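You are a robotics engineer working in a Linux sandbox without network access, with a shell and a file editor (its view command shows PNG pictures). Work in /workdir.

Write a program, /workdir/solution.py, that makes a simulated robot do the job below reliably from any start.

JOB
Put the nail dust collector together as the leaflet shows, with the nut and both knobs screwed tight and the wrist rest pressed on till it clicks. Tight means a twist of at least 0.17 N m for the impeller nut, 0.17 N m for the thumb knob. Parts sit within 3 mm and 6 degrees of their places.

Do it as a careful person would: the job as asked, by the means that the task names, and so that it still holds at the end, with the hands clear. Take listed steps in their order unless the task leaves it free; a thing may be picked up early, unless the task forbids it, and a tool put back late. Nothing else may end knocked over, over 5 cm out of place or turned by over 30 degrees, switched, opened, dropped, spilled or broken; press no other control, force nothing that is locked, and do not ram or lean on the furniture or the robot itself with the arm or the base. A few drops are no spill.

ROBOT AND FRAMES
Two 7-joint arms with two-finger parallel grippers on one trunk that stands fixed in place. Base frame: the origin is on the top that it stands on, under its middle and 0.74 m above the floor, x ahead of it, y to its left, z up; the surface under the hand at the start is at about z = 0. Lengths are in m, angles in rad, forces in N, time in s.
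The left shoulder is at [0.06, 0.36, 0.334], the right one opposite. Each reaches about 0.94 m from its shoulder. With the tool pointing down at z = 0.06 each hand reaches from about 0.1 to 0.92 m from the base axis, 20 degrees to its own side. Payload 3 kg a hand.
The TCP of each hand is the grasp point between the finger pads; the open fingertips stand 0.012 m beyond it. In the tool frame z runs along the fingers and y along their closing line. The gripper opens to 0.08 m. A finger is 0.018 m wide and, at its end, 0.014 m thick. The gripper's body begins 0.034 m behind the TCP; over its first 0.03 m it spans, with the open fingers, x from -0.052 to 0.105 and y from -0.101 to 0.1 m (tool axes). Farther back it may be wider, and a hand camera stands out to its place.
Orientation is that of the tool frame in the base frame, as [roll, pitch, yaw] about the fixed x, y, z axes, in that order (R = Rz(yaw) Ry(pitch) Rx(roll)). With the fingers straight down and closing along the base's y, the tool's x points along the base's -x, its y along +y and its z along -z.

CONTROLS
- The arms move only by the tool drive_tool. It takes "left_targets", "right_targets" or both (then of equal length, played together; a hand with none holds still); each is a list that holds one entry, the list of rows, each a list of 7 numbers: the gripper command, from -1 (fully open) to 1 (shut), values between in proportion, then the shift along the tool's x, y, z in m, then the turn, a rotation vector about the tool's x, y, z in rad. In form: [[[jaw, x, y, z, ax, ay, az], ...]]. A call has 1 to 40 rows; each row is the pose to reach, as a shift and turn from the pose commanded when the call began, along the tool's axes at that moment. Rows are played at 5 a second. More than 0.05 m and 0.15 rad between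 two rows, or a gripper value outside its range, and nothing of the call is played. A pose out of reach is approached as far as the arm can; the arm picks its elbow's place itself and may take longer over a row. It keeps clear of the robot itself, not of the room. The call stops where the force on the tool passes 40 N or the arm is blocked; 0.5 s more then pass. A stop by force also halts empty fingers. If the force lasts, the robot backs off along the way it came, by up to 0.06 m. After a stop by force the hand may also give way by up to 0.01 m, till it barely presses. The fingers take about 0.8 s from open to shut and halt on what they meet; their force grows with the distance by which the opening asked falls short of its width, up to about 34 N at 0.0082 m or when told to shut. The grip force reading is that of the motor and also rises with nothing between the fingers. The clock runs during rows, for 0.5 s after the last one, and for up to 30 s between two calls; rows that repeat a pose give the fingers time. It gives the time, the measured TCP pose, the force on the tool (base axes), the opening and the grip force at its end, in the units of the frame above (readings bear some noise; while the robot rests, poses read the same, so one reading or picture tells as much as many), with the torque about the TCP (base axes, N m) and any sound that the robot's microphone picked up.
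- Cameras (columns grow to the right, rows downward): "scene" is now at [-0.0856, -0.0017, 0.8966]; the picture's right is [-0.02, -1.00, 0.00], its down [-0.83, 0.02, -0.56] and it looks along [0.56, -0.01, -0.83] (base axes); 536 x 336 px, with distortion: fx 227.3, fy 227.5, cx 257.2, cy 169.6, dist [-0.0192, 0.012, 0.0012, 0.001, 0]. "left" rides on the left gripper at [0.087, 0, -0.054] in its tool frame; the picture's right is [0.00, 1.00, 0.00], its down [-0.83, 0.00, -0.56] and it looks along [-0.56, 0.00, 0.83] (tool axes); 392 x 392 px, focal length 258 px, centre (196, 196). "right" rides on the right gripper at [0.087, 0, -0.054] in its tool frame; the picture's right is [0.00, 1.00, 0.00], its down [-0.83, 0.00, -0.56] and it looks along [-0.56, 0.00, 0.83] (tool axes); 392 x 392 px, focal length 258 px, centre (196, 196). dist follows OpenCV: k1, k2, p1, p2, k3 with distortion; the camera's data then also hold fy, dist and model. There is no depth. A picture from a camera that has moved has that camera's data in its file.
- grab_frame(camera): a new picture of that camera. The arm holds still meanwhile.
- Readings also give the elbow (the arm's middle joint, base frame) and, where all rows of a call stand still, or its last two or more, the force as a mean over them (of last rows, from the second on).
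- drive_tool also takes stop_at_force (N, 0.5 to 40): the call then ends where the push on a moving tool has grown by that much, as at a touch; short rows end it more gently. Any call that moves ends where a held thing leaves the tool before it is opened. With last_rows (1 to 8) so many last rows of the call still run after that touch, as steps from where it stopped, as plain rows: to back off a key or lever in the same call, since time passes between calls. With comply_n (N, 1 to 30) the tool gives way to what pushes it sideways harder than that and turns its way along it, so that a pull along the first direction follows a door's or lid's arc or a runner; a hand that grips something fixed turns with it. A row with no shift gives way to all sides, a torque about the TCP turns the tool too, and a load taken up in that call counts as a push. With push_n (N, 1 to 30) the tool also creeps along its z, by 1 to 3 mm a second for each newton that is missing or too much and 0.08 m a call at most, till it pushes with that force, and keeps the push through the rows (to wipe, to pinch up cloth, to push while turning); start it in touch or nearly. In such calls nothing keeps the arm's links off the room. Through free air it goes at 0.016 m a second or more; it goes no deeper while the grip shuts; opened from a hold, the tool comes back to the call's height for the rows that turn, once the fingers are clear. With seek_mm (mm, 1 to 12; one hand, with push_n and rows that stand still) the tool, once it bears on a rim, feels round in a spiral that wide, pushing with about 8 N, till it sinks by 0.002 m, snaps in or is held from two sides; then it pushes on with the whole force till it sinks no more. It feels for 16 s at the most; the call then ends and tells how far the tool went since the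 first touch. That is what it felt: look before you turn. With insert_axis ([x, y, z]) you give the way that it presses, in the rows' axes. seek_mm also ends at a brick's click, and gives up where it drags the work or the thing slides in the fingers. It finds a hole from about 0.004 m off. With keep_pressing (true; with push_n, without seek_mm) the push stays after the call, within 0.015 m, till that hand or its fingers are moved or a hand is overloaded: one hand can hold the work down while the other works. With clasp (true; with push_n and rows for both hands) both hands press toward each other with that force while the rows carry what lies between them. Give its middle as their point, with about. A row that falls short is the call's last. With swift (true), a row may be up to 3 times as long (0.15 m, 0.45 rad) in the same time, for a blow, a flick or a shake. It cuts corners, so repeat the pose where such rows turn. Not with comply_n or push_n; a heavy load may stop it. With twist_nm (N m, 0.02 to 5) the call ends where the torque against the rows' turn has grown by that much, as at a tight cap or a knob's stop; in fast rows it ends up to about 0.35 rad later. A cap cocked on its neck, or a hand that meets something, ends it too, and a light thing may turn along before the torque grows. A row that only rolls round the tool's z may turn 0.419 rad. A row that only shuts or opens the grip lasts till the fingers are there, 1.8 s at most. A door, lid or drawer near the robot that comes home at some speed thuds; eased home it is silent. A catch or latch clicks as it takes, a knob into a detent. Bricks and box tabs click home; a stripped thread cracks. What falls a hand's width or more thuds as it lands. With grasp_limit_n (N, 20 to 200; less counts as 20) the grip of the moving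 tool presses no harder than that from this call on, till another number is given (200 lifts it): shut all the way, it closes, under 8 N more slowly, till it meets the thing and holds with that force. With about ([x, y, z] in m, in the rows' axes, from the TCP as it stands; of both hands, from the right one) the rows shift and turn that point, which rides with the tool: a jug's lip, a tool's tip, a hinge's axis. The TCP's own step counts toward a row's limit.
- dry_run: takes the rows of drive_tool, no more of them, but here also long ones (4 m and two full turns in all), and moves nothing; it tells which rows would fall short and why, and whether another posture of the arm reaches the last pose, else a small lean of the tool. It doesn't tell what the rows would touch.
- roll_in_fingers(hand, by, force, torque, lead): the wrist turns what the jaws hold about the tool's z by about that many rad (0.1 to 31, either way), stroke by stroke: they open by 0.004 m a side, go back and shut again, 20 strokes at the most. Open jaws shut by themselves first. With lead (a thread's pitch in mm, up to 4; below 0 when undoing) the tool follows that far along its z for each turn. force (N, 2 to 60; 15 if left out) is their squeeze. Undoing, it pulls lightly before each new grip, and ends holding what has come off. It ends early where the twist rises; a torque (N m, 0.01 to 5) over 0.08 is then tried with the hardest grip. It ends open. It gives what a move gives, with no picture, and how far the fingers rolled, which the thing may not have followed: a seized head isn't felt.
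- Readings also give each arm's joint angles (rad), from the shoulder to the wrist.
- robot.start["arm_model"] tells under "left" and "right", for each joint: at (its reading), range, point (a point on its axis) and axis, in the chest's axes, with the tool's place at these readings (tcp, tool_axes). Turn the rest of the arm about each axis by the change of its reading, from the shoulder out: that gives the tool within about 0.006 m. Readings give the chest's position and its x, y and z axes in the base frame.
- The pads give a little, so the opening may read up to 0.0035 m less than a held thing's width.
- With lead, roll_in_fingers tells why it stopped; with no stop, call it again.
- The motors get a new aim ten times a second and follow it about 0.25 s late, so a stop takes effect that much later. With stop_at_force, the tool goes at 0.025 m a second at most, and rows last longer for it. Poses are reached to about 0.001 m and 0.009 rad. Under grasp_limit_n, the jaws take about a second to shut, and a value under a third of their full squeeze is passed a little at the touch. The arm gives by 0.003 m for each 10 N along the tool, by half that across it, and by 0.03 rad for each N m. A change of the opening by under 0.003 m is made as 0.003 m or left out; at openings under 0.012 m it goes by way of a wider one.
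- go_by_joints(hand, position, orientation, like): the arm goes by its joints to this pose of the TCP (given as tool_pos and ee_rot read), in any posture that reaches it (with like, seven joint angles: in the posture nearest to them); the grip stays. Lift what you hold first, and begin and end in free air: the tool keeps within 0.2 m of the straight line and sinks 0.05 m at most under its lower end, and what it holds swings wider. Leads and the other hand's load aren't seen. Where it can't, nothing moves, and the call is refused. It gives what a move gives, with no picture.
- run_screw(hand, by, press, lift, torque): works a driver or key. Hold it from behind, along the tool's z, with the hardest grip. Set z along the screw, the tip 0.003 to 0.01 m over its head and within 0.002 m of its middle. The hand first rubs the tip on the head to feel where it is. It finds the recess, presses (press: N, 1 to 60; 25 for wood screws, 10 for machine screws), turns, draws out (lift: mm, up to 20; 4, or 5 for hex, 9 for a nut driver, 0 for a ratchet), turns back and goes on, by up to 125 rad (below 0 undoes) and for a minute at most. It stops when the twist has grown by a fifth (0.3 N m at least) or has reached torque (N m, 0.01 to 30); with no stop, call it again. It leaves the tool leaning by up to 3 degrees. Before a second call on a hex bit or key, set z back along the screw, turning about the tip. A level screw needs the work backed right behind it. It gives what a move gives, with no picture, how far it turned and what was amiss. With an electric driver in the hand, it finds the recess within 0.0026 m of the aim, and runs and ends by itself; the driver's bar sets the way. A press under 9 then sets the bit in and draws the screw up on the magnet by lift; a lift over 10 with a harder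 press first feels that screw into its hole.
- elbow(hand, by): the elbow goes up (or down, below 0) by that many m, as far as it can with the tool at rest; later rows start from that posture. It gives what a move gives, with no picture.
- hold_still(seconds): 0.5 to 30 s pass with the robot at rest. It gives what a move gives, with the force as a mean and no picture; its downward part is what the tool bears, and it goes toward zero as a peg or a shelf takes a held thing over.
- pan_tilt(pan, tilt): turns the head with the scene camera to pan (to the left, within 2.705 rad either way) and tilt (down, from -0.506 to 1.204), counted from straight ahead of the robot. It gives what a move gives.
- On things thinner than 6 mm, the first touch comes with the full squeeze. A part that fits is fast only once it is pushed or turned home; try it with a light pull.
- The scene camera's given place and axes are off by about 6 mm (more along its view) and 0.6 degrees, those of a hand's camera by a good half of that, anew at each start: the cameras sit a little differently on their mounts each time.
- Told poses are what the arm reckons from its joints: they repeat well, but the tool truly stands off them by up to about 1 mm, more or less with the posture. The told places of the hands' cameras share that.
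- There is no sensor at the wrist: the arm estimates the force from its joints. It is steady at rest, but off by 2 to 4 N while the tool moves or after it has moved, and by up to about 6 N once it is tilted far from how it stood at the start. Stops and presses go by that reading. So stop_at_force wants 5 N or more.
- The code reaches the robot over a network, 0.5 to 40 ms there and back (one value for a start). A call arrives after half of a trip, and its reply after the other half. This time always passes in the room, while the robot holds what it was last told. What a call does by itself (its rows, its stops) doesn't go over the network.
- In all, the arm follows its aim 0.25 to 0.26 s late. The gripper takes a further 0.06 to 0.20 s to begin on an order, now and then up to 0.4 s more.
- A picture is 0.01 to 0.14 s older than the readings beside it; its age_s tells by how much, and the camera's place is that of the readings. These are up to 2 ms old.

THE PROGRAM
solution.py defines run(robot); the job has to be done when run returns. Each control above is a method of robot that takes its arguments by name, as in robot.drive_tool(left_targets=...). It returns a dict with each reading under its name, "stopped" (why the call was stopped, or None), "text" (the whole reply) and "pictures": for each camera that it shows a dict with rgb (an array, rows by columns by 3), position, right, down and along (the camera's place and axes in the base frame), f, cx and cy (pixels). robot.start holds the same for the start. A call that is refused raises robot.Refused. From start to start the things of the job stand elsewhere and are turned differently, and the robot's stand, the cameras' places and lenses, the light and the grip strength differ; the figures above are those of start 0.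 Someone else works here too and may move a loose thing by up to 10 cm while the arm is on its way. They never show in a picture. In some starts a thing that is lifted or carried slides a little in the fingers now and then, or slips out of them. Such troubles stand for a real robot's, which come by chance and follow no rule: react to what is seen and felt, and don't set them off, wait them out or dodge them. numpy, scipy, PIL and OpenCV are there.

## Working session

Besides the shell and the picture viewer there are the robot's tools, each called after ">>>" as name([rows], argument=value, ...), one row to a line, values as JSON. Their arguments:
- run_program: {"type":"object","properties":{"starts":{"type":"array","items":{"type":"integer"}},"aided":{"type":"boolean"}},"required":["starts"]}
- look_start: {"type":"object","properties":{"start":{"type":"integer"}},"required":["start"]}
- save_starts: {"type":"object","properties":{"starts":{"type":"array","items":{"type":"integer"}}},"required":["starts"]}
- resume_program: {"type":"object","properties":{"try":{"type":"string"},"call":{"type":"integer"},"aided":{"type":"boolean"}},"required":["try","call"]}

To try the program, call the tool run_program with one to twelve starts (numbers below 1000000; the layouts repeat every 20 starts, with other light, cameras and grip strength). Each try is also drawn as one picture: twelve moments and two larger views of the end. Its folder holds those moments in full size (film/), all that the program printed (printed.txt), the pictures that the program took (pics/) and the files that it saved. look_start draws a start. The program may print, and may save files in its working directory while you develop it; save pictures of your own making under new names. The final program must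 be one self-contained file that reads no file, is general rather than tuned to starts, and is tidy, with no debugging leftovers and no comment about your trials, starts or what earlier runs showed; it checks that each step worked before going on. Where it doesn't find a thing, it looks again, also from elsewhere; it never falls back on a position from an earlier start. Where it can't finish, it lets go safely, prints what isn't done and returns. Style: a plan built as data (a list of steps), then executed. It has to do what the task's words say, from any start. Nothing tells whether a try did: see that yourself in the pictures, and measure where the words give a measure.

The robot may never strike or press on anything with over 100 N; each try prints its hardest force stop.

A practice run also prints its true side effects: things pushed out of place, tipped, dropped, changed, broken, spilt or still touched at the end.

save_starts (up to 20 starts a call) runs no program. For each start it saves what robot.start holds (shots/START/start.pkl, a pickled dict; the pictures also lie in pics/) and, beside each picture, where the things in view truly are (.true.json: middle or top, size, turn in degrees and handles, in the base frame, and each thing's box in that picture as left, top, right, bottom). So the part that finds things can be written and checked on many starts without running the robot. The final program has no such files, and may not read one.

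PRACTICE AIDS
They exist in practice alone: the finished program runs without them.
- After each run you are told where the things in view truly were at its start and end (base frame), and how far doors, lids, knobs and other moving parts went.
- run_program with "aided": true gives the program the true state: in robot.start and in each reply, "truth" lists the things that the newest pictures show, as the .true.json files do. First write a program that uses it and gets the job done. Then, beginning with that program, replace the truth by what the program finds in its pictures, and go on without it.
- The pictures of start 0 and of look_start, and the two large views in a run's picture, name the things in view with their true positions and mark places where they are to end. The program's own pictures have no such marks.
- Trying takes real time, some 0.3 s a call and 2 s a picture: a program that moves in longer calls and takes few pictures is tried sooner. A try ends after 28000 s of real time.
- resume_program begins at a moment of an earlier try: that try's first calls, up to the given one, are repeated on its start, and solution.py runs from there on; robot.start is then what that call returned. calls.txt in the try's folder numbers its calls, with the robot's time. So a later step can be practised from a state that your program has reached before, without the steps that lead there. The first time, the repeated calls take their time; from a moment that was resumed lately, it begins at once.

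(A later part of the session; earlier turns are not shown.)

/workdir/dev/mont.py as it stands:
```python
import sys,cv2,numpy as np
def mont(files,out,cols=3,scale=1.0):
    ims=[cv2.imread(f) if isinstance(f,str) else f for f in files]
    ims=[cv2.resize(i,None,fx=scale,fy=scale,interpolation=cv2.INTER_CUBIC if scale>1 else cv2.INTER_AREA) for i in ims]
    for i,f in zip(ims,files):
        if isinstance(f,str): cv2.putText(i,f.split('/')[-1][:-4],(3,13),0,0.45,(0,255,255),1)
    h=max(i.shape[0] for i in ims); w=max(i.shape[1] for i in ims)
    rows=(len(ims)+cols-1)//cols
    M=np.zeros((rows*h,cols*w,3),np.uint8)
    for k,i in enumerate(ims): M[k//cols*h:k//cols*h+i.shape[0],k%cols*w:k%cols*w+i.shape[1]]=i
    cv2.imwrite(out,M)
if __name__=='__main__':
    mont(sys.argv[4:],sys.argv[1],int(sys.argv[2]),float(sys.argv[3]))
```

```bash
cd /workdir && sed -n 1,380p src/5_job.py
```

```text
# ---------------------------------------------------------------- the bench

STATIONS = [                    # where the cameras look down from: first, and when looking again
    [('left', 550, 290), ('right', 520, -60), ('right', 550, -350)],
    [('left', 440, 420), ('left', 620, 140), ('right', 620, -180), ('right', 440, -480)],
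    [('left', 620, 430), ('left', 450, 130), ('right', 450, -170), ('right', 620, -500)]]


class Bench:
    """What stands where, and how the arms look at it and move about in it."""

    def __init__(self, robot):
        self.arms = {side: Arm(robot, side) for side in ('left', 'right')}
        self.housing = self.leaflet = None
        self.loose = []             # Things that were spotted on the table in the last survey
        self.doubtful = []          # and what else might be a part, there or on the housing
        self.fitted = []            # Things that are assembled, in the housing's frame
        self.setbacks = 0           # how many the step in hand has met
        self.dice = np.random.default_rng(0)

    def things(self, but=None):
        """Everything that is known, less what may be the given thing."""
        fixed = [thing for thing in (self.housing, self.leaflet) if thing]
        loose = [thing for thing in self.loose if but is None or not but.may_be(thing)]
        return fixed + loose + self.assembled()

    def assembled(self):
        return [Thing(part.kind, self.housing.pose @ part.pose) for part in self.fitted]

    def over_housing(self, thing):
        return bool(self.housing.distance([*thing.middle[:2], 8]) < 0)

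    def other(self, arm):
        return self.arms['left' if arm.side == 'right' else 'right']

    def arm_for(self, point):
        """Gives the arm nearest to a point, with the other one out of its way."""
        arm = min(self.arms.values(), key=lambda arm: norm(arm.shoulder - point))
        self.park(self.other(arm))
        return arm

    # -- moving about

    def clearance(self, arm, pose, things, opening=None):
        """About how far the arm stays from table and things: as it is, or empty at this opening."""
        bodies = [Thing(hand(round(opening or arm.opening)), pose)]
        if arm.load and not opening:
            bodies.append(Thing(arm.load.kind, pose @ arm.load.pose))
        forearm = np.linspace(*arm.posture(pose)[:2], 8)
        lowest = min(apply(body.pose, body.kind.shape.points)[:, 2].min() for body in bodies)
        return min(lowest + 1, *[thing.distance(forearm).min() - 70 for thing in things],
                   *[body.gap(thing) for body in bodies for thing in things], 25)

    def choose(self, arm, options, things, usable=lambda note: True):
        """Of (cost, tool pose, opening, note), the pose and note with the best room for its cost.

        After setbacks the costs are shaken, so that the same choice is not made over and over.
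        """
        options = [(cost + self.dice.uniform(0, self.setbacks), *rest) for cost, *rest in options]
        best, best_worth = None, -np.inf
        for cost, pose, opening, note in sorted(options, key=lambda option: option[0]):
            if 8 - cost <= best_worth:
                break
            room = 8 if arm.reaches(pose) else 0
            for back in (0, 15, 40):
                if room > 1.5:
                    room = min(room, self.clearance(arm, pose @ shift(z=-back), things, opening))
            if room > 1.5 and room - cost > best_worth and usable(note):
                best, best_worth = (pose, note), room - cost
        return best

    def travel(self, arm, goal, but=None):
        """Go to a pose in free air by the lowest way that is clear and that the arm can follow."""
        arm.raise_elbow()
        things, start = self.things(but), arm.aim
        room = min(12, *[self.clearance(arm, pose, things) - 1 for pose in (start, goal)])
        ways = [(0, 0)] * int(norm(goal[:2, 3] - start[:2, 3]) < 30)
        ways += [(height, 0) for height in (80, 95, 110, 125, 145, 170, 230)]
        for height, out in ways + [(260, 80), (340, 80)]:
            up, over = (arm.uncramped(shift(out, 0, max(height - pose[2, 3], 0)) @ pose)
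                        for pose in (start, goal))
            legs = [(one, two, across) for one, two, across in
                    ((start, up, False), (up, over, True), (over, goal, False))
                    if not np.allclose(one, two, atol=1e-3)]
            checks = [(pose, max(room, 8) if across else room)
                      for *ends, across in legs for pose in arm.path(*ends, 20, unwind=across)]
            if (all(self.clearance(arm, pose, things) >= needed for pose, needed in checks)
                    and arm.can_follow([pose for pose, _ in checks] + [goal])):
                for _, stop, across in legs:
                    arm.follow(arm.path(arm.aim, stop, 40, unwind=across))
                    arm.raise_elbow()
                return
        raise Setback(f'there is no clear way for the {arm.side} arm')

    def park(self, arm):
        self.travel(arm, arm.parking)

    # -- looking

    def survey(self, stations, kinds):
        """Look at the whole table from above; find housing, leaflet and parts of these kinds."""
        views = []
        for side, group in itertools.groupby(stations, key=lambda station: station[0]):
            arm = self.arms[side]
            if self.housing:
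                self.park(self.other(arm))
            arm.open_to(80)
            for _, x, y in group:
                camera = frame([x, y, 440], np.array([[0, 1, 0], [1, 0, 0], [0, 0, -1]]))
                self.travel(arm, camera @ inv(arm.eye))
                views.append(arm.look())
            self.park(arm)
        self.housing = self.standing(HOUSING, views, around(90), self.housing)
        self.leaflet = self.standing(LEAFLET, views, np.linspace(0.85, 2.3, 30), self.leaflet)
        self.spot_parts(views, kinds)
        return views

    def standing(self, kind, views, yaws, known):
        """The housing or the leaflet as the pictures show it, or else as it was last seen."""
        guesses = spot_all(kind, views, 0, yaws)[:3] + [known] * bool(known)
        others = [thing for thing in self.things() if thing.kind is not kind]
        found = best_fit(guesses, views, others, STANDING, COARSE[2:]) if guesses else None
        if found and found.support > 0.8 * SEEN:
            return found
        if known is None:
            raise Setback(f'the {kind.name} is not to be seen')
        return known

    def spot_parts(self, views, kinds):
        """Note where parts of these kinds seem to lie, on the table or astray on the housing."""
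        self.loose, self.doubtful = [], []
        for kind, stray in itertools.product(dict.fromkeys(kinds), (False, True)):
            found, count = [], kinds.count(kind)
            screens = [self.leaflet] if stray else [self.leaflet, self.housing]
            yaws = around(72)[:36] if kind.turns else [0.0]
            for thing in spot_all(kind, views, DECK - 10 if stray else 3, yaws):
                if (self.over_housing(thing) == stray and len(found) < 2 * count
                        and not any(other.covers(thing) for other in found + self.loose)
                        and not any(screen.hides(thing.middle[None], thing.seen_from)[0]
                                    for screen in screens)):
                    found.append(thing)
            sure = 0 if stray else count
            self.loose += found[:sure]
            self.doubtful += found[sure:]

    def look_round(self, arm, point, height, but=None):
        """Three pictures of a point from as many sides, with the tool upright over it."""
        things, phase = self.things(but), self.dice.uniform(0, 0.26)
        for rise in (0, 25, 50, 100):
            over = arm.uncramped(shift(*point) @ shift(z=height + rise) @ DOWN)
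            ring = [over @ turn(z=phase) @ spin for spin in ALL_ROUND]
            ring = [pose for pose in ring if arm.reaches(pose)
                    and self.clearance(arm, pose, things) > 10
                    and not any(thing.hides([point + [0, 0, 6]], (pose @ arm.eye)[:3, 3])[0]
                                for thing in (self.housing, self.leaflet))]
            if len(ring) >= 7:
                break
        else:
            return []
        ring.sort(key=arm.roll, reverse=bool(arm.last_joint > np.mean(arm.roll_range)))
        views = []
        for sixth in (1, 3, 5):
            self.travel(arm, ring[len(ring) * sixth // 6], but)
            views.append(arm.look())
        return views

    def measure_housing(self, views, extra=(), calibrate=False):
        """Gives whether close pictures show the housing well enough to tell just where it is."""
        if not views:
            raise Setback('there is no room for a close look at the housing')
        others = [thing for thing in self.things() if thing is not self.housing] + list(extra)
        on_table = Thing(HOUSING, shift(z=-self.housing.pose[2, 3]) @ self.housing.pose)
        housing = fit(on_table, views, others, STANDING, calibrate=calibrate)
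        if min(housing.support, 1.3 * fit(housing, views[-1:], others, reaches=()).support) < SEEN:
            return False
        self.housing = housing
        return True

    def calibrate(self, arm):
        """Find how the camera sits on the hand, from pictures of the housing."""
        arm.mount = np.eye(4)
        over = apply(self.housing.pose, [0, -15, DECK])
        views = self.look_round(arm, over, 130) + self.look_round(arm, over, 60)
        if not all(self.measure_housing(views, calibrate=True) for _ in range(2)):
            raise Setback('the housing is not where it was')
        self.park(arm)

    def identify(self, guess, views):
        """Gives the loose part that close pictures show where something was spotted, or None."""
        others, fitted = self.things(but=guess), self.assembled()

        def has_room(part):
            points = apply(part.pose, [*part.kind.shape.points, [0, 0, part.kind.waist]])
            return (points[:, 2].min() > -5
                    and all(other.kind is SMALL or other.distance(points).min() > -6
                            for other in others)
                    and all(other.kind is not part.kind or norm(other.middle - part.middle) > 10
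                            for other in fitted))

        def best(guesses, reaches):
            fits = [fit(guess, views, others, reaches=reaches) for guess in guesses]
            return polished(max(fits, key=lambda thing: (has_room(thing), thing.score)), views, others)

        found = [best(guesses, COARSE)
                 for kind in ((NUT, KNOB) if guess.kind is SMALL else (guess.kind,))
                 for guesses in (resting_poses(guess, kind), search(guess, kind, views, self.dice))]
        part = max(found, key=lambda thing: (has_room(thing), thing.score))
        kind = part.kind
        if kind.small:
            kind = KNOB if shade(part, views, others) < 0.4 else NUT
        part = best([way for thing in found for way in look_alikes(thing, kind)], COARSE[2:])
        part = levelled(part, views, others)
        needed = SEEN + (0.05 if tilt(part.pose) > 0.01 else -0.05)
        return part if part.support > needed and has_room(part) else None


# ---------------------------------------------------------------- handling the parts

LEANS = np.radians([0, 15, -15, 30, -30, 45, -45, 60, -60, 75, -75, 90])
SHELVES = [(0, PEG_Y, DECK), (75, -86, DECK), (-75, -86, DECK)]     # level places on the housing


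class Handler(Bench):
    """Finding the parts and getting them into the fingers, upright and in line."""

    def __init__(self, robot):
        super().__init__(robot)
        self.steps = []             # the steps that remain, the one in hand first
        self.judged = []            # where close looks were taken, and the kind that each showed
        self.sighted_by = None      # the arm that measured the housing since the last survey
        self.earlier = {}           # the first picture from each station in the step in hand

    def survey_for_parts(self, stations):
        """Survey the table for the parts that are still to be fitted, the large ones first."""
        kinds, self.sighted_by = [step.kind for step in self.steps], None
        views = self.survey(stations, [kind for kind in kinds if not kind.small]
                            + [SMALL for kind in kinds if kind.small])
        self.earlier = dict(zip(stations, views)) | self.earlier
        return views

    def sight(self, arm):
        """Measure the housing round the seat that is to be filled; gives the pictures."""
        step = self.steps[0]
        over = apply(self.housing.pose, [*step.seat[:2], step.entry + 20])
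        views = self.look_round(arm, over, 45 + 0.3 * step.kind.shape.radius)
        seated = Thing(step.kind, self.housing.pose @ shift(*step.seat))
        self.sighted_by = arm if self.measure_housing(views, [seated]) else None
        return views

    def astray(self, guess):
        """How far something spotted lies from where the part last left the fingers."""
        return min((norm(arm.left_at - guess.middle[:2]) for arm in self.arms.values()
                    if arm.left_at is not None), default=np.inf)

    def promise(self, guess, kind, views):
        """How likely it is that something spotted is a part of this kind."""
        worth = (min(guess.score, 0.65) - 0.35 * self.over_housing(guess)
                 + 0.6 * np.exp(-(self.astray(guess) / 80) ** 2))
        verdicts = [seen for at, seen in self.judged if norm(at[:2] - guess.middle[:2]) < 12]
        if verdicts:
            return worth + (1 if verdicts[-1] is kind else -1)
        if kind.small:
            lightness = np.clip(shade(guess, views, []) - 0.52, -0.2, 0.2)
            worth += 0.6 * (lightness if kind is NUT else -lightness)
        return worth

    def changes(self, kind, stations, views):
        """Where a part that left the fingers may have come to lie, going by what has changed."""
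        guesses, found = [guess for station, view in zip(stations, views)
                          for guess in spot_changes(kind, view, self.earlier[station])], []
        for guess in guesses:
            guess.score *= np.exp(-self.astray(guess) / 200)
        for guess in sorted(guesses, key=lambda guess: -guess.score):
            if guess.score > 0.04 and all(other.distance(guess.middle) > 8 for other in found):
                found.append(guess)
        return found

    def guesses(self, kind, stations):
        """Survey the table; gives the places where a part may lie, the likeliest first."""
        views, sort = self.survey_for_parts(stations), SMALL if kind.small else kind
        spotted = [thing for thing in self.loose + self.doubtful if thing.kind is sort]
        spotted.sort(key=lambda thing: -self.promise(thing, kind, views))
        changed = self.changes(sort, stations, views)[:3]
        first = changed[:1] + spotted[:1] if kind.small else spotted[:1] + changed[:1]
        return first + changed[1:] + spotted[1:5]

    def find(self, kind, hint=None):
        """Gives the arm to use, a part of this kind and close pictures of it."""
        for stations in [None] * bool(hint) + STATIONS:
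            for guess in self.guesses(kind, stations) if stations else [hint]:
                arm = self.arm_for(guess.middle)
                if self.sighted_by is not arm:
                    self.sight(arm)
                height = 60 + 0.3 * guess.kind.shape.radius
                close = self.look_round(arm, guess.middle, height, but=guess)
                part = self.identify(guess, close) if close else None
                self.judged.append((guess.middle, part and part.kind))
                if part and part.kind is kind:
                    return arm, part, close
        raise Setback(f'the {kind.name} is not to be found')

    def open_places(self, kind, near):
        """Places on the table beside the housing with room for a part, the best first."""
        grid = itertools.product((-80, -40, 0, 40), np.arange(-350, 351, 25), [0])
        places = self.housing.middle * [1, 1, 0] + list(grid)
        room = np.min([thing.distance(places + [0, 0, 12]) for thing in self.things()], axis=0)
        room -= kind.shape.radius
        order = np.argsort(norm(places - near, axis=1) / 8 - np.minimum(room, 70))
        return [shift(*places[index]) for index in order if room[index] > 8][:12:3]

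    def placings(self, arm, load, place, opening, spins):
        """The ways to hold a load at a place, as options for choose."""
        for spin in spins:
            pose = place @ spin @ inv(load.pose)
            yield 0.5 * abs(arm.wound(pose)), pose, opening, place @ spin

    def shelving(self, arm, load):
        """The tool's pose and the place for standing a load upright, or None."""
        shelves = [self.housing.pose @ shift(*shelf) for shelf in SHELVES if load.kind.small]
        for place in self.open_places(load.kind, arm.pose[:3, 3]) + shelves:
            options = self.placings(arm, load, place, load.kind.grip.opening, ALL_ROUND)
            choice = self.choose(arm, options, self.things())
            if choice:
                return choice

    def grips(self, kind, pinch, leans):
        banks = [(0, 0), *itertools.product((0.2, -0.2), (0, 3))] if kind.turns else [(0, 0)]
        return [Grip(pinch, lean, *bank, along) for lean, bank, along in
                itertools.product(leans, banks, set(np.linspace(-1, 1, 5) * pinch.slack))]

    def plan_grasp(self, arm, part):
        """The best way to take a part: the tool's pose, and the part's spin and the grip."""
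        kind, options = part.kind, []

        @lru_cache(maxsize=None)
        def usable(grip):
            load = Thing(kind, inv(grip.pose))
            if not kind.small and Thing(hand(round(grip.opening)), np.eye(4)).gap(load) < 0.5:
                return False
            if grip.pinch is not kind.grip.pinch:
                return bool(self.plan_passing(arm, load, grip.pinch.width))
            return grip.lean == 0 or bool(self.shelving(arm, load))

        for pinch in kind.pinches:
            for grip, spin in itertools.product(self.grips(kind, pinch, LEANS), kind.spins):
                pose = part.pose @ spin @ grip.pose
                if tilt(pose @ DOWN) < 0.85:
                    cost = (4 * tilt(pose @ DOWN) + 3 * abs(pose[2, 1]) + 15 * abs(grip.bank)
                            + 0.7 * grip.rise + 0.06 * abs(grip.along)
                            + 0.2 * abs(arm.roll(pose) - arm.last_joint)
                            + (3 * (grip.lean != 0) + 4 * abs(grip.lean)
                               if pinch is kind.grip.pinch else 12))
                    options.append((cost, pose, grip.opening, (spin, grip)))
        return self.choose(arm, options, self.things(but=part), lambda note: usable(note[1]))

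    def pick(self, arm, part, views, spin, grip):
        """Take a part up with one of its grips."""
        kind, others, upright = part.kind, self.things(but=part), tilt(part.pose) < 1e-3
        arm.open_to(grip.opening + 30)
        self.travel(arm, part.pose @ spin @ grip.pose @ shift(z=-40), but=part)
        last = arm.look()
        part = fit(part, [*views, last], others, UPRIGHT if upright else FREE, FINE)
        if fit(part, [last], others, reaches=()).support < 0.6 * SEEN:
            raise Setback(f'the {kind.name} is not where it was')
        self.reach_round(arm, part, part.pose @ spin @ grip.pose, grip.opening)
        self.grasp(arm, Thing(kind, part.pose @ spin), grip)
        self.lift(arm, part)

    def reach_round(self, arm, part, pose, opening):
        """Bring the open fingers round a part from just above it."""
        arm.open_to(opening)
        if arm.creep(pose, pose[:3, 2], gaps=(20, 9, 4, 0)):
            if norm(arm.pose[:3, 3] - pose[:3, 3]) > 5:
                raise Setback(f'the fingers met something on their way to the {part.kind.name}')
            arm.move(arm.aim @ shift(z=-1.5))

    def grasp(self, arm, part, grip):
        """Shut the fingers on a part and reckon how it lies between them."""
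```

```bash
cd /workdir && sed -n 380,740p src/5_job.py
```

```text
        """Shut the fingers on a part and reckon how it lies between them."""
        arm.shut()
        if abs(arm.opening - (grip.pinch.width - 1)) > 2.5:
            arm.open_to(grip.opening)
            raise Setback(f'the fingers did not close on the {part.kind.name} as they should')
        pads = inv(arm.pose) @ part.pose @ grip.pads
        pads = shift(pads[0, 3], 0, pads[2, 3]) @ turn(y=np.arctan2(pads[0, 2], pads[2, 2]))
        arm.load, arm.width = Thing(part.kind, pads @ inv(grip.pads)), arm.opening

    def lift(self, arm, part):
        arm.home, arm.left_at = arm.pose, None
        self.loose = [thing for thing in self.loose if not part.may_be(thing)]
        arm.move(shift(z=30) @ arm.aim)

    def any_grips(self, part):
        """Ways to get hold of a nut or knob however it lies, as options for choose."""
        points = apply(part.pose, part.kind.shape.points)
        foot = shift(*part.middle[:2], points[:, 2].min()) @ turn(z=heading(self.housing.pose))
        highest = np.ptp(points[:, 2]) - (13 if abs(part.pose[2, 2]) < 0.7 else 7)
        for spin in ALL_ROUND:
            width = 2 * abs(apply(inv(foot @ spin), points)[:, 1]).max()
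            for lean, aside, tips, play in itertools.product(
                    np.linspace(-0.8, 0.8, 13), (0, 5, -5), np.arange(3, highest, 4), (7, 16)):
                pads = shift(aside, 0, tips + 8 * np.cos(lean) + 9 * abs(np.sin(lean)))
                grip = spin @ pads @ DOWN @ turn(y=lean) @ shift(z=-4)
                cost = 2 * abs(lean) + (abs(aside) + tips + width - play) / 4
                yield cost, foot @ grip, width + play, (grip, width + play)

    def move_clear(self, arm, part):
        """Lay a hemmed-in nut or knob in the open; gives it as it lies there."""
        choice = self.choose(arm, self.any_grips(part), self.things(but=part))
        if choice is None:
            raise Setback(f'there is no room to grip the {part.kind.name}')
        pose, (grip, opening) = choice
        options = [option for place in self.open_places(part.kind, part.middle) for option in
                   self.placings(arm, Thing(SMALL, inv(grip)), place, 46, ALL_ROUND)]
        choice = self.choose(arm, options, self.things(but=part))
        if choice is None:
            raise Setback(f'there is no room to lay the {part.kind.name} down')
        arm.open_to(opening)
        self.travel(arm, pose @ shift(z=-45), but=part)
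        self.reach_round(arm, part, pose, opening)
        arm.shut()
        if arm.opening < 8:
            raise Setback(f'the {part.kind.name} is not where it was')
        arm.load, arm.width = Thing(part.kind, inv(arm.pose) @ part.pose), arm.opening
        self.lift(arm, part)
        arm.home, place = choice
        self.put_down(arm)
        return Thing(SMALL, place)

    def put_down(self, arm):
        """Lower the load at its home till it stands, and let go."""
        self.travel(arm, shift(z=30) @ arm.home)
        arm.feel(shift(z=-12) @ arm.home)
        arm.move(shift(z=0.5) @ arm.aim)
        arm.open_to(arm.opening + PLAY)
        arm.move(arm.aim @ shift(z=-40))

    def plan_passing(self, giver, load, opening):
        """The giver's pose for passing a load, and the taker's with the spin and grip; or None."""
        taker, kind = self.other(giver), load.kind
        place = shift(560, 0, 200) @ turn(x=-taker.sign * np.pi / 2)
        options = [(cost + 2 * tilt(pose @ DOWN) + 2 * (1 - pose[2, 0]), pose, opening, pose)
                   for cost, pose, *_ in self.placings(giver, load, place, opening, ALL_ROUND)]
        grips = self.grips(kind, kind.grip.pinch, LEANS[:5])

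        def taking(giving):
            ways = [(giving @ load.pose @ spin @ grip.pose @ shift(z=-1.5), spin, grip)
                    for grip in grips if not grip.bank for spin in kind.spins]
            return self.choose(
                taker, [(abs(grip.lean) + 0.02 * abs(grip.along)
                         + 0.3 * abs(taker.wound(pose)),
                         pose, grip.opening + 6, (spin, grip)) for pose, spin, grip in ways],
                self.things() + [Thing(hand(round(opening)), giving)])

        choice = self.choose(giver, options, self.things(), taking)
        return choice and (choice[0], taking(choice[0])[1])

    def hand_over(self, giver):
        """Pass a part to the other hand, which takes it as it is fitted; gives that arm."""
        taker, kind = self.other(giver), giver.load.kind
        plan = self.plan_passing(giver, giver.load, giver.opening)
        if plan is None:
            raise Setback(f'there is no room to hand the {kind.name} over')
        giving, (spin, grip) = plan
        self.travel(giver, giving)
        giver.check_load()
        part = Thing(kind, giver.pose @ giver.load.pose @ spin)
        pose = part.pose @ grip.pose @ shift(z=-1.5)
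        taker.open_to(grip.opening + 6)
        self.travel(taker, pose @ shift(z=-120))
        try:
            taker.move(pose @ shift(z=-30))
            if taker.creep(pose, pose[:3, 2]) and norm(taker.pose[:3, 3] - pose[:3, 3]) > 3:
                raise Setback(f'the hands met while passing the {kind.name}')
            self.grasp(taker, part, grip)
        except Setback:
            taker.move(pose @ shift(z=-120))
            self.park(taker)
            raise
        taker.home = None
        giver.open_to(giver.opening + 2 * PLAY)
        giver.move(giver.aim @ shift(z=-100))
        self.park(giver)
        return taker

    def stand_up(self, arm):
        """Stand the part that an arm holds upright in a free place; gives it as it stands."""
        kind, choice = arm.load.kind, self.shelving(arm, arm.load)
        if choice is None:
            raise Setback(f'there is no room to stand the {kind.name} up')
        arm.home, place = choice
        self.put_down(arm)
        return Thing(SMALL if kind.small else kind, place)

    def fetch(self, kind):
        """Gives the arm that holds a part of this kind ready to go on."""
        hint = None
        for _ in range(4):
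            arm, part, views = self.find(kind, hint)
            choice = self.plan_grasp(arm, part)
            if choice is None and not kind.small:
                raise Setback(f'there is no room to grip the {kind.name}')
            if choice is None:
                hint = self.move_clear(arm, part)
                continue
            spin, grip = choice[1]
            self.pick(arm, part, views, spin, grip)
            if grip.pinch is not kind.grip.pinch:
                arm = self.hand_over(arm)
            elif (self.sighted_by is arm and grip.lean == 0
                  and (tilt(part.pose) < 1e-3 or not kind.small)):
                return arm
            hint = self.stand_up(arm)
        raise Setback(f'the {kind.name} will not stand upright')

    def let_go(self):
        """Put down whatever is held, and take the hands out of the way."""
        for arm in sorted(self.arms.values(), key=lambda arm: arm.load is not None):
            for attempt in range(4):
                try:
                    arm.back_off()
                    if attempt > 1:
                        arm.untangle()
                    if arm.load and arm.home is None:
                        self.stand_up(arm)
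                    elif arm.load:
                        self.put_down(arm)
                    self.park(arm)
                    break
                except Setback as setback:
                    print(f'while letting go: {setback}')


# ---------------------------------------------------------------- fitting the parts

class Assembly(Handler):
    """Setting the parts on their seats, making them fast and checking them."""

    def __init__(self, robot):
        super().__init__(robot)
        self.calibrated = False
        self.outlooks = itertools.cycle(STATIONS)
        self.offered = False        # whether the part of the step in hand has been over its seat

    def insert(self, arm, step):
        """Set the load on its seat and let go; gives the part as it then stands."""
        kind, depth, self.offered = step.kind, step.entry - step.rests, True
        place = self.housing.pose @ shift(*step.seat[:2], step.rests + 2)
        options = self.placings(arm, arm.load, place, arm.opening + 8, kind.spins)
        choice = self.choose(arm, options, self.things())
        if choice is None:
            raise Setback(f'there is no room to set the {kind.name} on its seat')
        seat = inv(self.housing.pose) @ shift(z=-2) @ choice[0] @ arm.load.pose

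        def holding(x=0.0, y=0.0, z=0.0):
            """The pose of the tool that has the load this far off its seat."""
            return shift(x, y, z) @ self.housing.pose @ seat @ inv(arm.load.pose)

        def off_seat():
            return arm.pose[:3, 3] - holding()[:3, 3]

        self.travel(arm, holding(z=depth + 20))
        view = arm.check_load()
        if fit(self.housing, [view], self.assembled(), reaches=()).support < 0.7 * SEEN:
            self.sight(arm)
            if self.sighted_by is not arm:
                raise Setback('the housing is not where it was')
            self.travel(arm, holding(z=depth + 20))
        offsets = np.mgrid[-3:3.1:0.2, -3:3.1:0.2].reshape(2, -1).T
        chances, gaps = np.exp(-norm(offsets, axis=1) ** 2 / 2), (10, 6, 3, 1, 0)
        sunk = min(depth / 2, 5)
        for _ in range(24):
            touched = (arm.creep(holding(*offsets[chances.argmax()], depth + 1.5), (0, 0, -1), gaps)
                       or arm.feel(shift(z=-9 - off_seat()[2]) @ arm.aim, step=1.5))
            if off_seat()[2] > sunk:
                arm.check_load()
            *aside, height = off_seat()
            if not touched or height < -4:
                raise Setback(f'the {kind.name} missed its seat')
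            if height <= sunk:
                part = Thing(kind, arm.pose @ arm.load.pose)
                arm.open_to(arm.opening + 8)
                return part
            chances *= 1 - 0.85 * np.exp(-(norm(offsets - aside, axis=1) / 0.65) ** 4)
            arm.move(shift(z=max(depth + 4.5 - height, 7)) @ arm.aim)
            gaps = (2, 1, 0)
        raise Setback(f'the {kind.name} does not find its seat')

    def look_at_seat(self, arm, step):
        """Gives the step's part if it is seen to have entered its seat, else None."""
        kind = step.kind
        arm.back_off()
        arm.open_to(80)
        views, others = self.sight(arm), self.things()
        guesses = [Thing(kind, self.housing.pose @ shift(*step.seat[:2], height))
                   for height in (step.seat[2], step.rests, step.entry)]
        guesses = [way for guess in guesses for way in look_alikes(guess, kind)]
        part = best_fit(guesses, views, others, reaches=COARSE[1:])
        part = levelled(polished(part, views, others), views, others)
        off = inv(self.housing.pose @ shift(*step.seat)) @ part.pose
        in_line = (norm(apply(off, kind.shape.middle)[:2]) < 2.5 and tilt(off) < 0.1
                   and abs(heading(off)) * (kind.turns > 0) < 0.08)
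        entered = step.seat[2] - 3 < part.pose[2, 3] < step.rests + 2
        return part if part.support > 0.9 * SEEN and in_line and entered else None

    def carry_out(self, step):
        """Do a step, going on from wherever it has come to."""
        if not self.calibrated:
            self.survey_for_parts(next(self.outlooks))
            for arm in self.arms.values():
                self.calibrate(arm)
            self.calibrated = True
        part = None
        if self.offered:
            self.survey_for_parts(STATIONS[0])
            arm = self.arm_for(apply(self.housing.pose, step.seat))
            part = self.look_at_seat(arm, step)
        if part is None:
            arm = self.fetch(step.kind)
            part = self.insert(arm, step)
        if step.fasten:
            step.fasten(self, arm, step, part)
        part = self.look_at_seat(arm, step)
        if part is None or part.pose[2, 3] > step.seat[2] + 2:
            raise Setback(f'the {step.kind.name} does not sit as it should')
        self.fitted.append(Thing(step.kind, shift(*step.seat)))

    def begin(self, steps):
        """Make ready for the first of the steps that remain."""
        self.steps, self.offered, self.setbacks, self.earlier = steps, False, 0, {}
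        for arm in self.arms.values():
            arm.left_at, arm.sounds = None, []


PITCH = 1.0                     # of the threads
TIGHT, FIRM = 0.2, 0.4          # N m; the twist that shows a screw is tight, and the most it gets


def screw_tight(job, arm, step, part):
    """Turn a nut or knob down till the wrist feels it tight, and then give it a firm stroke.

    The strokes are half turns in the middle of the wrist's range: toward its ends the whole arm
    swings along, and its shoulder could touch the leaflet.
    """
    kind, width = step.kind, step.kind.grip.pinch.width
    axis = shift(*apply(part.pose, [0, 0, 5])[:2]) @ turn(z=heading(arm.aim @ DOWN))
    axis = axis @ turn(z=-arm.sign * arm.wound(axis @ DOWN))

    def grip_at(turned, yaw):
        height = max(part.pose[2, 3] - PITCH * turned / (2 * np.pi), step.seat[2] + 0.5)
        return axis @ shift(z=height) @ turn(z=yaw) @ kind.grip.pose

    def stroke(turned, **arguments):
        arm.follow(arm.path(arm.aim, grip_at(turned, np.pi / 2), 40, unwind=True))
        return arm.roll_in_fingers(width, **arguments)

    pose = grip_at(0, 0)
    if norm(arm.pose[:3, 3] - pose[:3, 3]) > 15:
        arm.open_to(kind.grip.opening)
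        job.travel(arm, shift(z=30) @ pose)
        if arm.creep(pose, (0, 0, -1)) and arm.pose[2, 3] > pose[2, 3] + 3:
            raise Setback(f'the fingers met something on their way to the {kind.name}')
    for turned in np.pi * np.arange(20):
        if stroke(turned, by=np.pi, force=15, torque=TIGHT, lead=PITCH):
            stroke(turned, by=1, force=60, torque=FIRM)
            return
    raise Setback(f'the {kind.name} does not get tight')


def press_home(job, arm, step, part):
    """Press on a part with shut fingers, harder and harder, till it clicks."""
    for along in (0, 35, -35):
        arm.back_off()
        arm.shut()
        top = job.housing.pose @ shift(*step.seat) @ shift(along, 0, 2 * step.kind.shape.middle[2])
        pose = min((top @ spin @ DOWN @ shift(z=-12) for spin in step.kind.spins),
                   key=lambda pose: abs(arm.wound(pose)))
        job.travel(arm, shift(z=18) @ pose)
        if not arm.feel(shift(z=-5) @ pose):
            raise Setback(f'the {step.kind.name} is not where it was')
        for force in (14, 20, 25, 30):
            arm.drive([arm.aim] * 8, push_n=force)
            if any(word in sound for sound in arm.sounds for word in ('snap', 'click')):
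                return
    raise Setback(f'the {step.kind.name} does not click')


# ---------------------------------------------------------------- the plan

@dataclass
class Step:
    name: str
    kind: Kind
    seat: tuple                 # where the part belongs, in the housing's frame
    entry: float                # the height at which it meets the rim of its seat
    rests: float                # the height at which it is let go, before it is made fast
    fasten: Optional[Callable] = None


PLAN = [
    Step('impeller on the shaft', IMPELLER, (0, 0, 16), entry=47, rests=16),
    Step('impeller nut tight', NUT, (0, 0, 36), entry=47, rests=42, fasten=screw_tight),
    Step('filter in its pocket', FILTER, (0, 0, 54), entry=60, rests=54),
    Step('grille over the studs', GRILLE, (0, 0, 60), entry=75, rests=60),
    Step('first knob tight', KNOB, (STUD, 0, 64), entry=75, rests=70, fasten=screw_tight),
    Step('second knob tight', KNOB, (-STUD, 0, 64), entry=75, rests=70, fasten=screw_tight),
    Step('wrist rest clicked on', REST, (0, PEG_Y, 60), entry=68, rests=62.5, fasten=press_home),
]
TRIES = 8


def run(robot):
    job = Assembly(robot)
    for number, step in enumerate(PLAN):
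        job.begin(PLAN[number:])
        while job.setbacks < TRIES:
            try:
                job.carry_out(step)
                break
            except Setback as setback:
                print(f'{step.name}: {setback}')
                job.setbacks += 1
                job.let_go()
        else:
            print('Not done: ' + ', '.join(step.name for step in PLAN[number:]))
            return
    job.let_go()
    print('The dust collector is put together.')
```

```bash
cd /workdir && cat dev/e7.py; echo ------; cat dev/full.py; echo ------; cat dev/ed.py; echo -----; cat dev/layer.py; echo ----; cat dev/tumble.py; ls runs | tail -30
```

```text
exec(open('dev/full.py').read())
def replay(run,call,seeds=(0,1)):
    eps=episodes(run); e=[e for e in eps if e['name']=='identify' and e['call']==call][0]
    job=job_for(e); g=thing(e['args'][0]); V=[view_of(run,d) for d in e['args'][1]]
    for s in seeds:
        job.dice=np.random.default_rng(s)
        if VERB:
            S=search(g,g.kind,V,np.random.default_rng(s)); print('   ',[(P(t.pose),round(t.score)) for t in sorted((fit(x,V,job.things(but=g)) for x in S),key=lambda t:-t.score)[:3]])
        r=job.identify(g,V); print(run,call,r and (P(r.pose),round(r.support,2),round(r.score)))
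VERB=0
for run,call in (('029_start53',375),('029_start56',792),('029_start56',863)): replay(run,call)
------
"""Offline: the whole program's namespace with a stand-in robot, and replay of logged episodes."""
import sys,json,glob,time,pickle,cv2,numpy as np
sys.path.insert(0,'dev')
from mont import mont
np.set_printoptions(precision=2,suppress=True,linewidth=220)
exec(''.join(open(f).read() for f in sorted(glob.glob('src/[0-9]_*.py'))))
class Dummy:
    start=pickle.load(open('shots/0/start.pkl','rb'))
    Refused=KeyError
KINDS={k.name:k for k in (HOUSING,LEAFLET,IMPELLER,NUT,KNOB,SMALL,FILTER,GRILLE,REST)}
def thing(d): return Thing(KINDS[d['thing']],d['pose'],d['support'],d['score'],d.get('seen_from'))
def episodes(run): return pickle.load(open(f'runs/{run}/episodes.pkl','rb'))
def job_for(ep):
    job=Assembly(Dummy); T=[thing(d) for d in ep['things']]
    job.housing,job.leaflet=T[:2]; job.fitted=[thing(d) for d in ep.get('fitted',[])]; job.loose=T[2:len(T)-len(job.fitted)]
    return job
def picture_files(run): return sorted((f for f in glob.glob(f'runs/{run}/pics/*.png') if not f.split('/')[-1].startswith('000_')),key=lambda f:int(f.split('/')[-1].split('_')[0]))
def view_of(run,d,job=None):
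    f=picture_files(run)[d['view']-1]; j=json.load(open(f[:-4]+'.json')); j['rgb']=cv2.imread(f)[...,::-1].copy()
    arm=Arm(Dummy,d['side']); arm.pose=arm.aim=d['tool']; arm.opening=d['opening']; arm.mount=d['mount']; arm.eyes=[d['eye']]
    if d['load']: arm.load=Thing(KINDS[d['load'][0]],d['load'][1])
    v=View(j,arm); v.name=f; v.truth=d['truth']; v.index=d['view']; return v
def P(T): return f"({T[0,3]:.1f} {T[1,3]:.1f} {T[2,3]:.1f} h{np.degrees(heading(T)):.1f} t{np.degrees(tilt(T)):.1f})"
def overlay(v,things,S=2,crop=None,others=()):
    im=cv2.resize(v.rgb.clip(0,255).astype(np.uint8)[...,::-1],None,fx=S,fy=S,interpolation=cv2.INTER_CUBIC); im=(255*(im/255.)**0.8).astype(np.uint8)
    for c in cv2.findContours(cv2.resize(np.uint8(v.free),None,fx=S,fy=S),cv2.RETR_LIST,cv2.CHAIN_APPROX_SIMPLE)[0]: cv2.polylines(im,[c],True,(255,255,0),1)
    for t in things:
        Q,off,sl,cl=match(t,v,[o for o in others if o is not t],2)
        for q,o,c in zip((v.project(Q)+0.5)*S-0.5,off,cl):
            cv2.circle(im,(int(q[0]*16),int(q[1]*16)),14,(0,255,0) if abs(o)<1 and c>.5 else (0,0,255),-1,cv2.LINE_AA,4)
    if crop:
        c=(v.project(things[0].middle)*S).astype(int); h=crop*S//2; im=cv2.copyMakeBorder(im,h,h,h,h,0)[max(c[1],0):max(c[1],0)+2*h,max(c[0],0):max(c[0],0)+2*h]
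    return im
------
def sub(path, old, new, count=1):
    s=open(path).read(); assert s.count(old)>=1,(path,old); open(path,'w').write(s.replace(old,new,count))
def between(path, a, b, new):
    s=open(path).read(); i=s.index(a); j=s.index(b,i); open(path,'w').write(s[:i]+new+s[j:])
G='src/1_geometry.py'; T='src/2_things.py'; V='src/3_vision.py'; A='src/4_arm.py'; J='src/5_job.py'; L='dev/layer.py'
-----


# ================= practice-only logging layer =================
import pickle as _pk, time as _time, traceback as _tb
np.set_printoptions(precision=2, suppress=True, linewidth=250)
_LOG = open('log.txt', 'w', buffering=1)
_S = dict(n=0, t=0, pics=0, truth={}, depth=0, eps=[], job=None)
def _log(*a): print(f"[{_S['n']:4} {_S['t']:6.1f}]", *a, file=_LOG)
def _p(T): return f"({T[0,3]:.1f} {T[1,3]:.1f} {T[2,3]:.1f} h{np.degrees(heading(T)):.1f} t{np.degrees(tilt(T)):.1f})"
def _th(t): return 'None' if t is None else f"{t.kind.name}{_p(t.pose)} mid{np.round(t.middle,1)} sup{t.support:.2f} sc{t.score:.2f}"
class _Robot:
    def __init__(s, r): s._r = r; s.start = r.start; s.Refused = r.Refused
    def __getattr__(s, name):
        f = getattr(s._r, name)
        def call(**kw):
            _S['n'] += 1
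            try: r = f(**kw)
            except s.Refused as e:
                _log('   REFUSED', name, str(e)[:300]); raise
            _S['t'] = r.get('t', _S['t'])
            if name == 'grab_frame':
                _S['pics'] += 1; _S['last_truth'] = r.get('truth') or []
                return r
            if name == 'dry_run':
                if 'every row' not in r['text']: _log('   DRY', r['text'][:260])
                return r
            _S['grip'] = max(r.get('right_grip_force', 0), _S.get('grip', 0))
            h = kw.get('hand') or ('left' if 'left_targets' in kw else 'right')
            extra = [l for l in r['text'].split('\n') if not l.startswith(('t:', 'left_', 'right_', 'chest', 'head', 'left joints', 'right joints'))]
            o = {k: v for k, v in kw.items() if 'targets' not in k and k != 'hand'}
            if h + '_tool_pos' in r:
                R = Rotation.from_euler('xyz', r[h + '_ee_rot']).as_matrix(); T = frame(1000 * np.array(r[h + '_tool_pos']), R)
                pred = _S['job'].arms[h].roll(T) if _S['job'] else 0
                _log(f"   {name[:5]} {h[0]} n{len(kw.get(h + '_targets', [[]])[0])} {o or ''} {_p(T @ DOWN)} f{r[h + '_ft_force']} m{r[h + '_moment']} w{1000 * r[h + '_gripper_width']:.1f} q1 {r[h + '_joint angles'][0]} q5-7{r[h + '_joint angles'][4:]}~{pred:.2f} e{norm(_S['job'].arms[h].posture(T)[1] - 1000 * np.array(r[h + '_elbow'])):.0f}", ' | '.join(e[:(200 if name == 'drive_tool' else 400)] for e in extra))
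            return r
        return call
_vinit = View.__init__
def _view(s, picture, arm):
    _vinit(s, picture, arm); s.index = _S['pics']; s.call = _S['n']; s.tool = arm.pose; s.opening = arm.opening; s.truth = _S.get('last_truth')
    s.load = arm.load and (arm.load.kind.name, arm.load.pose)
View.__init__ = _view
def _pack(x):
    if isinstance(x, View): return dict(view=x.index, side=x.arm.side, tool=x.tool, opening=x.opening, mount=x.arm.mount, eye=x.arm.eye, load=x.load, own=np.array_equal(x.told, x.arm.eye), truth=x.truth)
    if isinstance(x, Thing): return dict(thing=x.kind.name, pose=x.pose, support=x.support, score=x.score, seen_from=x.seen_from)
    if isinstance(x, Kind): return dict(kind=x.name)
    if isinstance(x, Arm): return dict(arm=x.side, load=_pack(x.load))
    if isinstance(x, Step): return dict(step=PLAN.index(x))
    if isinstance(x, (list, tuple)): return [_pack(y) for y in x]
    return x if isinstance(x, (np.ndarray, float, int, str, bool, type(None))) else None
def _truth(kind):
    key = {'nut': 'impeller nut', 'knob': 'thumb knob', 'impeller': 'fan impeller', 'nut or knob': ' '}.get(kind.name, kind.name)
    return [(t['centre'], t['yaw'], t['tilt']) for t in _S.get('last_truth') or [] if key in t['name'] and 'board' not in t['name']]
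_fit, _best, _shade, _look = fit, best_fit, shade, Bench.look_round
def fit(guess, views, *a, **k):
    t = _fit(guess, views, *a, **k)
    if not _S['depth']: _log('  fit', [v.index for v in views], _th(t), 'truth', _truth(t.kind))
    return t
def best_fit(guesses, views, *a, **k):
    _S['depth'] += 1; t0 = _time.process_time()
    try: all_ = sorted((_fit(g, views, *a, **k) for g in guesses), key=lambda t: -t.score)
    finally: _S['depth'] -= 1
    t = all_[0]; rest = [x for x in all_ if norm(x.middle - t.middle) > 2 or abs(x.pose[:3, 2] @ t.pose[:3, 2]) < 0.97 or x.pose[:3, 2] @ t.pose[:3, 2] < 0 or (t.kind.turns and abs(x.pose[:3, 0] @ t.pose[:3, 0]) < 0.9)]
    if not _S.get('quiet'): _log('  best', [v.index for v in views], _th(t), '| next', rest and f'sup{rest[0].support:.2f} sc{rest[0].score:.0f} t{np.degrees(tilt(rest[0].pose)):.0f}', f'{_time.process_time() - t0:.1f}s', 'truth', _truth(t.kind))
    return t
def shade(t, *a):
    v = _shade(t, *a); _log('  shade', t.kind.name, np.round(t.middle), f'{v:.2f}'); return v
def _wrap(cls, name, show=None):
    f = getattr(cls, name)
    def g(s, *a, **k):
        _S['job'] = s; _log(name, *[getattr(x, 'side', None) or getattr(x, 'name', None) or (_th(x) if isinstance(x, Thing) else x.kind.name if isinstance(x, Step) else '') for x in a])
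        ep = dict(name=name, call=_S['n'], args=_pack(a), things=_pack(s.things()), fitted=_pack(s.fitted), first=_S['pics'] + 1)
        try:
            r = f(s, *a, **k); ep['result'] = _pack(r)
        except Setback as e:
            if not getattr(e, 'logged', 0): _log('SETBACK', e); e.logged = 1
            raise
        finally:
            ep['views'] = [v for v in _S.get('views', []) if v['view'] >= ep['first']]; _S['eps'].append(ep)
        if show: _log(' ->', name, show(s, a, r))
        return r
    setattr(cls, name, g)
_alook = Arm.look
def _armlook(s):
    v = _alook(s); _S.setdefault('views', []).append(_pack(v)); return v
Arm.look = _armlook
_wrap(Bench, 'survey', lambda s, a, r: '; '.join(f'{t.kind.name}{np.round(t.middle)} {t.score:.2f}' for t in s.loose + s.doubtful).replace('nut or knob', 'S'))
_wrap(Bench, 'calibrate', lambda s, a, r: f'{a[0].mount[:3,3]} {1000*rotvec(a[0].mount)}')
_ident = Bench.identify
def _quiet_identify(s, guess, views):
    _S['depth'] += 1; _S['quiet'] = 1; t0 = _time.process_time()
    try: return _ident(s, guess, views)
    finally: _S['depth'] -= 1; _S['quiet'] = 0; _log('  identify took', f'{_time.process_time() - t0:.1f}s', [v.index for v in views], 'truth', _truth(guess.kind))
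Bench.identify = _quiet_identify
_wrap(Bench, 'identify', lambda s, a, r: _th(r))
_wrap(Handler, 'guesses', lambda s, a, r: '; '.join(f'{np.round(t.middle)} {t.score:.2f}' for t in r))
_wrap(Bench, 'measure_housing', lambda s, a, r: r)
_wrap(Assembly, 'pick', lambda s, a, r: f'load {_p(a[0].load.pose @ DOWN)} pinch {a[1].kind.pinches.index(a[4].pinch)} lean {np.degrees(a[4].lean):.0f} bank {a[4].bank} along {a[4].along}')
_acheck = Arm.check_load
def _check(arm):
    was = arm.load.pose; _S['depth'] += 1; _S['quiet'] = 1
    try: v = _acheck(arm)
    finally: _S['depth'] -= 1; _S['quiet'] = 0
    T = [apply(inv(arm.pose), 1000 * np.array(t[0])) - arm.load.middle for t in _truth(arm.load.kind)]
    _log(' -> check_load', v.index, f'{arm.load.pose[2, 3] - was[2, 3]:+.1f}', _p(arm.load.pose @ DOWN), f'sup{arm.load.support:.2f}', *[f'trueoff {np.round(t, 1)}' for t in T if norm(t) < 30])
    return v
Arm.check_load = _check
_wrap(Assembly, 'insert', lambda s, a, r: f"{r.kind.name} after {_S['n'] - _S['eps'][-1]['call']} calls, off {(r.pose[:3, 3] - apply(s.housing.pose, [*a[1].seat[:2], a[1].rests])) @ a[0].pose[:3, :3]} grip {_S.get('grip')}")
_wrap(Assembly, 'look_at_seat', lambda s, a, r: _th(r))
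for _n in ('move_clear', 'sight', 'hand_over', 'stand_up', 'put_down', 'carry_out', 'let_go'): _wrap(Assembly, _n)
_run = run
def run(robot):
    try: _run(_Robot(robot))
    except Exception:
        _log('CRASH', _tb.format_exc()); raise
    finally:
        _log('END cpu', _time.process_time()); _pk.dump(_S['eps'], open('episodes.pkl', 'wb'))
----


# ================= practice-only: drop parts over the housing again and again =================
_I = dict(armed=False, drops=0, dice=None, seed=False)
_drive, _insert = Arm.drive, Assembly.insert
class _Done(Exception): pass
def _iinsert(s, arm, step):
    if _I['drops'] >= _I['want'] and step.kind.small: raise _Done
    _I['armed'] = _I['drops'] < _I['want']
    try: return _insert(s, arm, step)
    finally: _I['armed'] = False
def _idrive(arm, poses, **o):
    if arm.load and _I['armed'] and not o:
        job = _S['job']; r = min(arm.load.kind.shape.radius, 50) * 0.5
        near = [i for i, p in enumerate(poses) if job.housing.distance([*p[:2, 3], 30]) < r and norm(p[:2, 3] - arm.aim[:2, 3]) > 5]
        if near:
            _I['armed'] = False; _I['drops'] += 1; k = max(int(_I['dice'].choice(near[:4])), 1); _log('INJECT', arm.load.kind.name, poses[min(k, len(poses) - 1)][:3, 3])
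            poses = (poses + poses[-1:])[:k + 1]
            rows = [[1.0 if i < k - 1 else float(max(1 - (arm.opening + 14) / 40, -1)), *(c[:3, 3] / 1000).tolist(), *rotvec(c).tolist()] for i, c in enumerate(inv(arm.aim) @ np.array(poses + poses[-1:]))]
            arm.robot.drive_tool(**{arm.side + '_targets': [rows]}); arm.aim = poses[-1]
            return _drive(arm, [arm.aim] * 2)
    return _drive(arm, poses, **o)
Assembly.insert, Arm.drive = _iinsert, _idrive
_guesses = Handler.guesses
def _iguesses(s, kind, stations):
    r = _guesses(s, kind, stations)
    key = {'nut': 'impeller nut', 'knob': 'thumb knob', 'impeller': 'fan impeller'}.get(kind.name, kind.name)
    _log('  TRUE', {(*np.round(1000 * np.array(t['centre'])).tolist(), t['tilt']) for v in _S['views'][-len(stations):] for t in v['truth'] or [] if key in t['name'] and 'board' not in t['name']})
    return r
Handler.guesses = _iguesses
def _tumble(robot):
    job = Assembly(robot)
    _I['dice'] = np.random.default_rng(int(abs(robot.start['left_tool_pos'][0]) * 1e4 + abs(robot.start['right_tool_pos'][1]) * 1e6))
    left = list(PLAN)
    for n, want in _ORDER:
        step = PLAN[n]; _I.update(drops=0, want=want)
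        job.begin([step] + [s for s in left if s is not step])
        while job.setbacks < 2:
            before = _I['drops']
            try:
                job.carry_out(step); left.remove(step); _log('RESULT', step.kind.name, 'fitted after drops', _I['drops']); break
            except _Done:
                _log('RESULT', step.kind.name, 'held after drops', _I['drops'])
                for a in job.arms.values():
                    if a.load: a.home = (job.shelving(a, Thing(IMPELLER, a.load.pose)) or [a.home])[0]
                job.let_go(); break
            except Setback as e:
                job.setbacks = 0 if _I['drops'] > before else job.setbacks + 1
                job.let_go()
                if _I['drops'] > before and _I['dice'].random() < 0.7: job.offered = False
        else: _log('RESULT', step.kind.name, 'FAILED after drops', _I['drops'])
    job.let_go()
_run = _tumble
_ORDER = [(0, 2), (1, 3), (2, 2), (3, 3), (4, 3)]
028_start33
028_start34
028_start35
028_start36
028_start38
028_start39
029_start44
029_start45
029_start48
029_start50
029_start51
029_start52
029_start53
029_start54
029_start55
029_start56
029_start58
029_start59
030_start5
031_start53
032_start61
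032_start62
032_start63
032_start65
032_start66
032_start67
032_start69
032_start70
032_start73
032_start77
```

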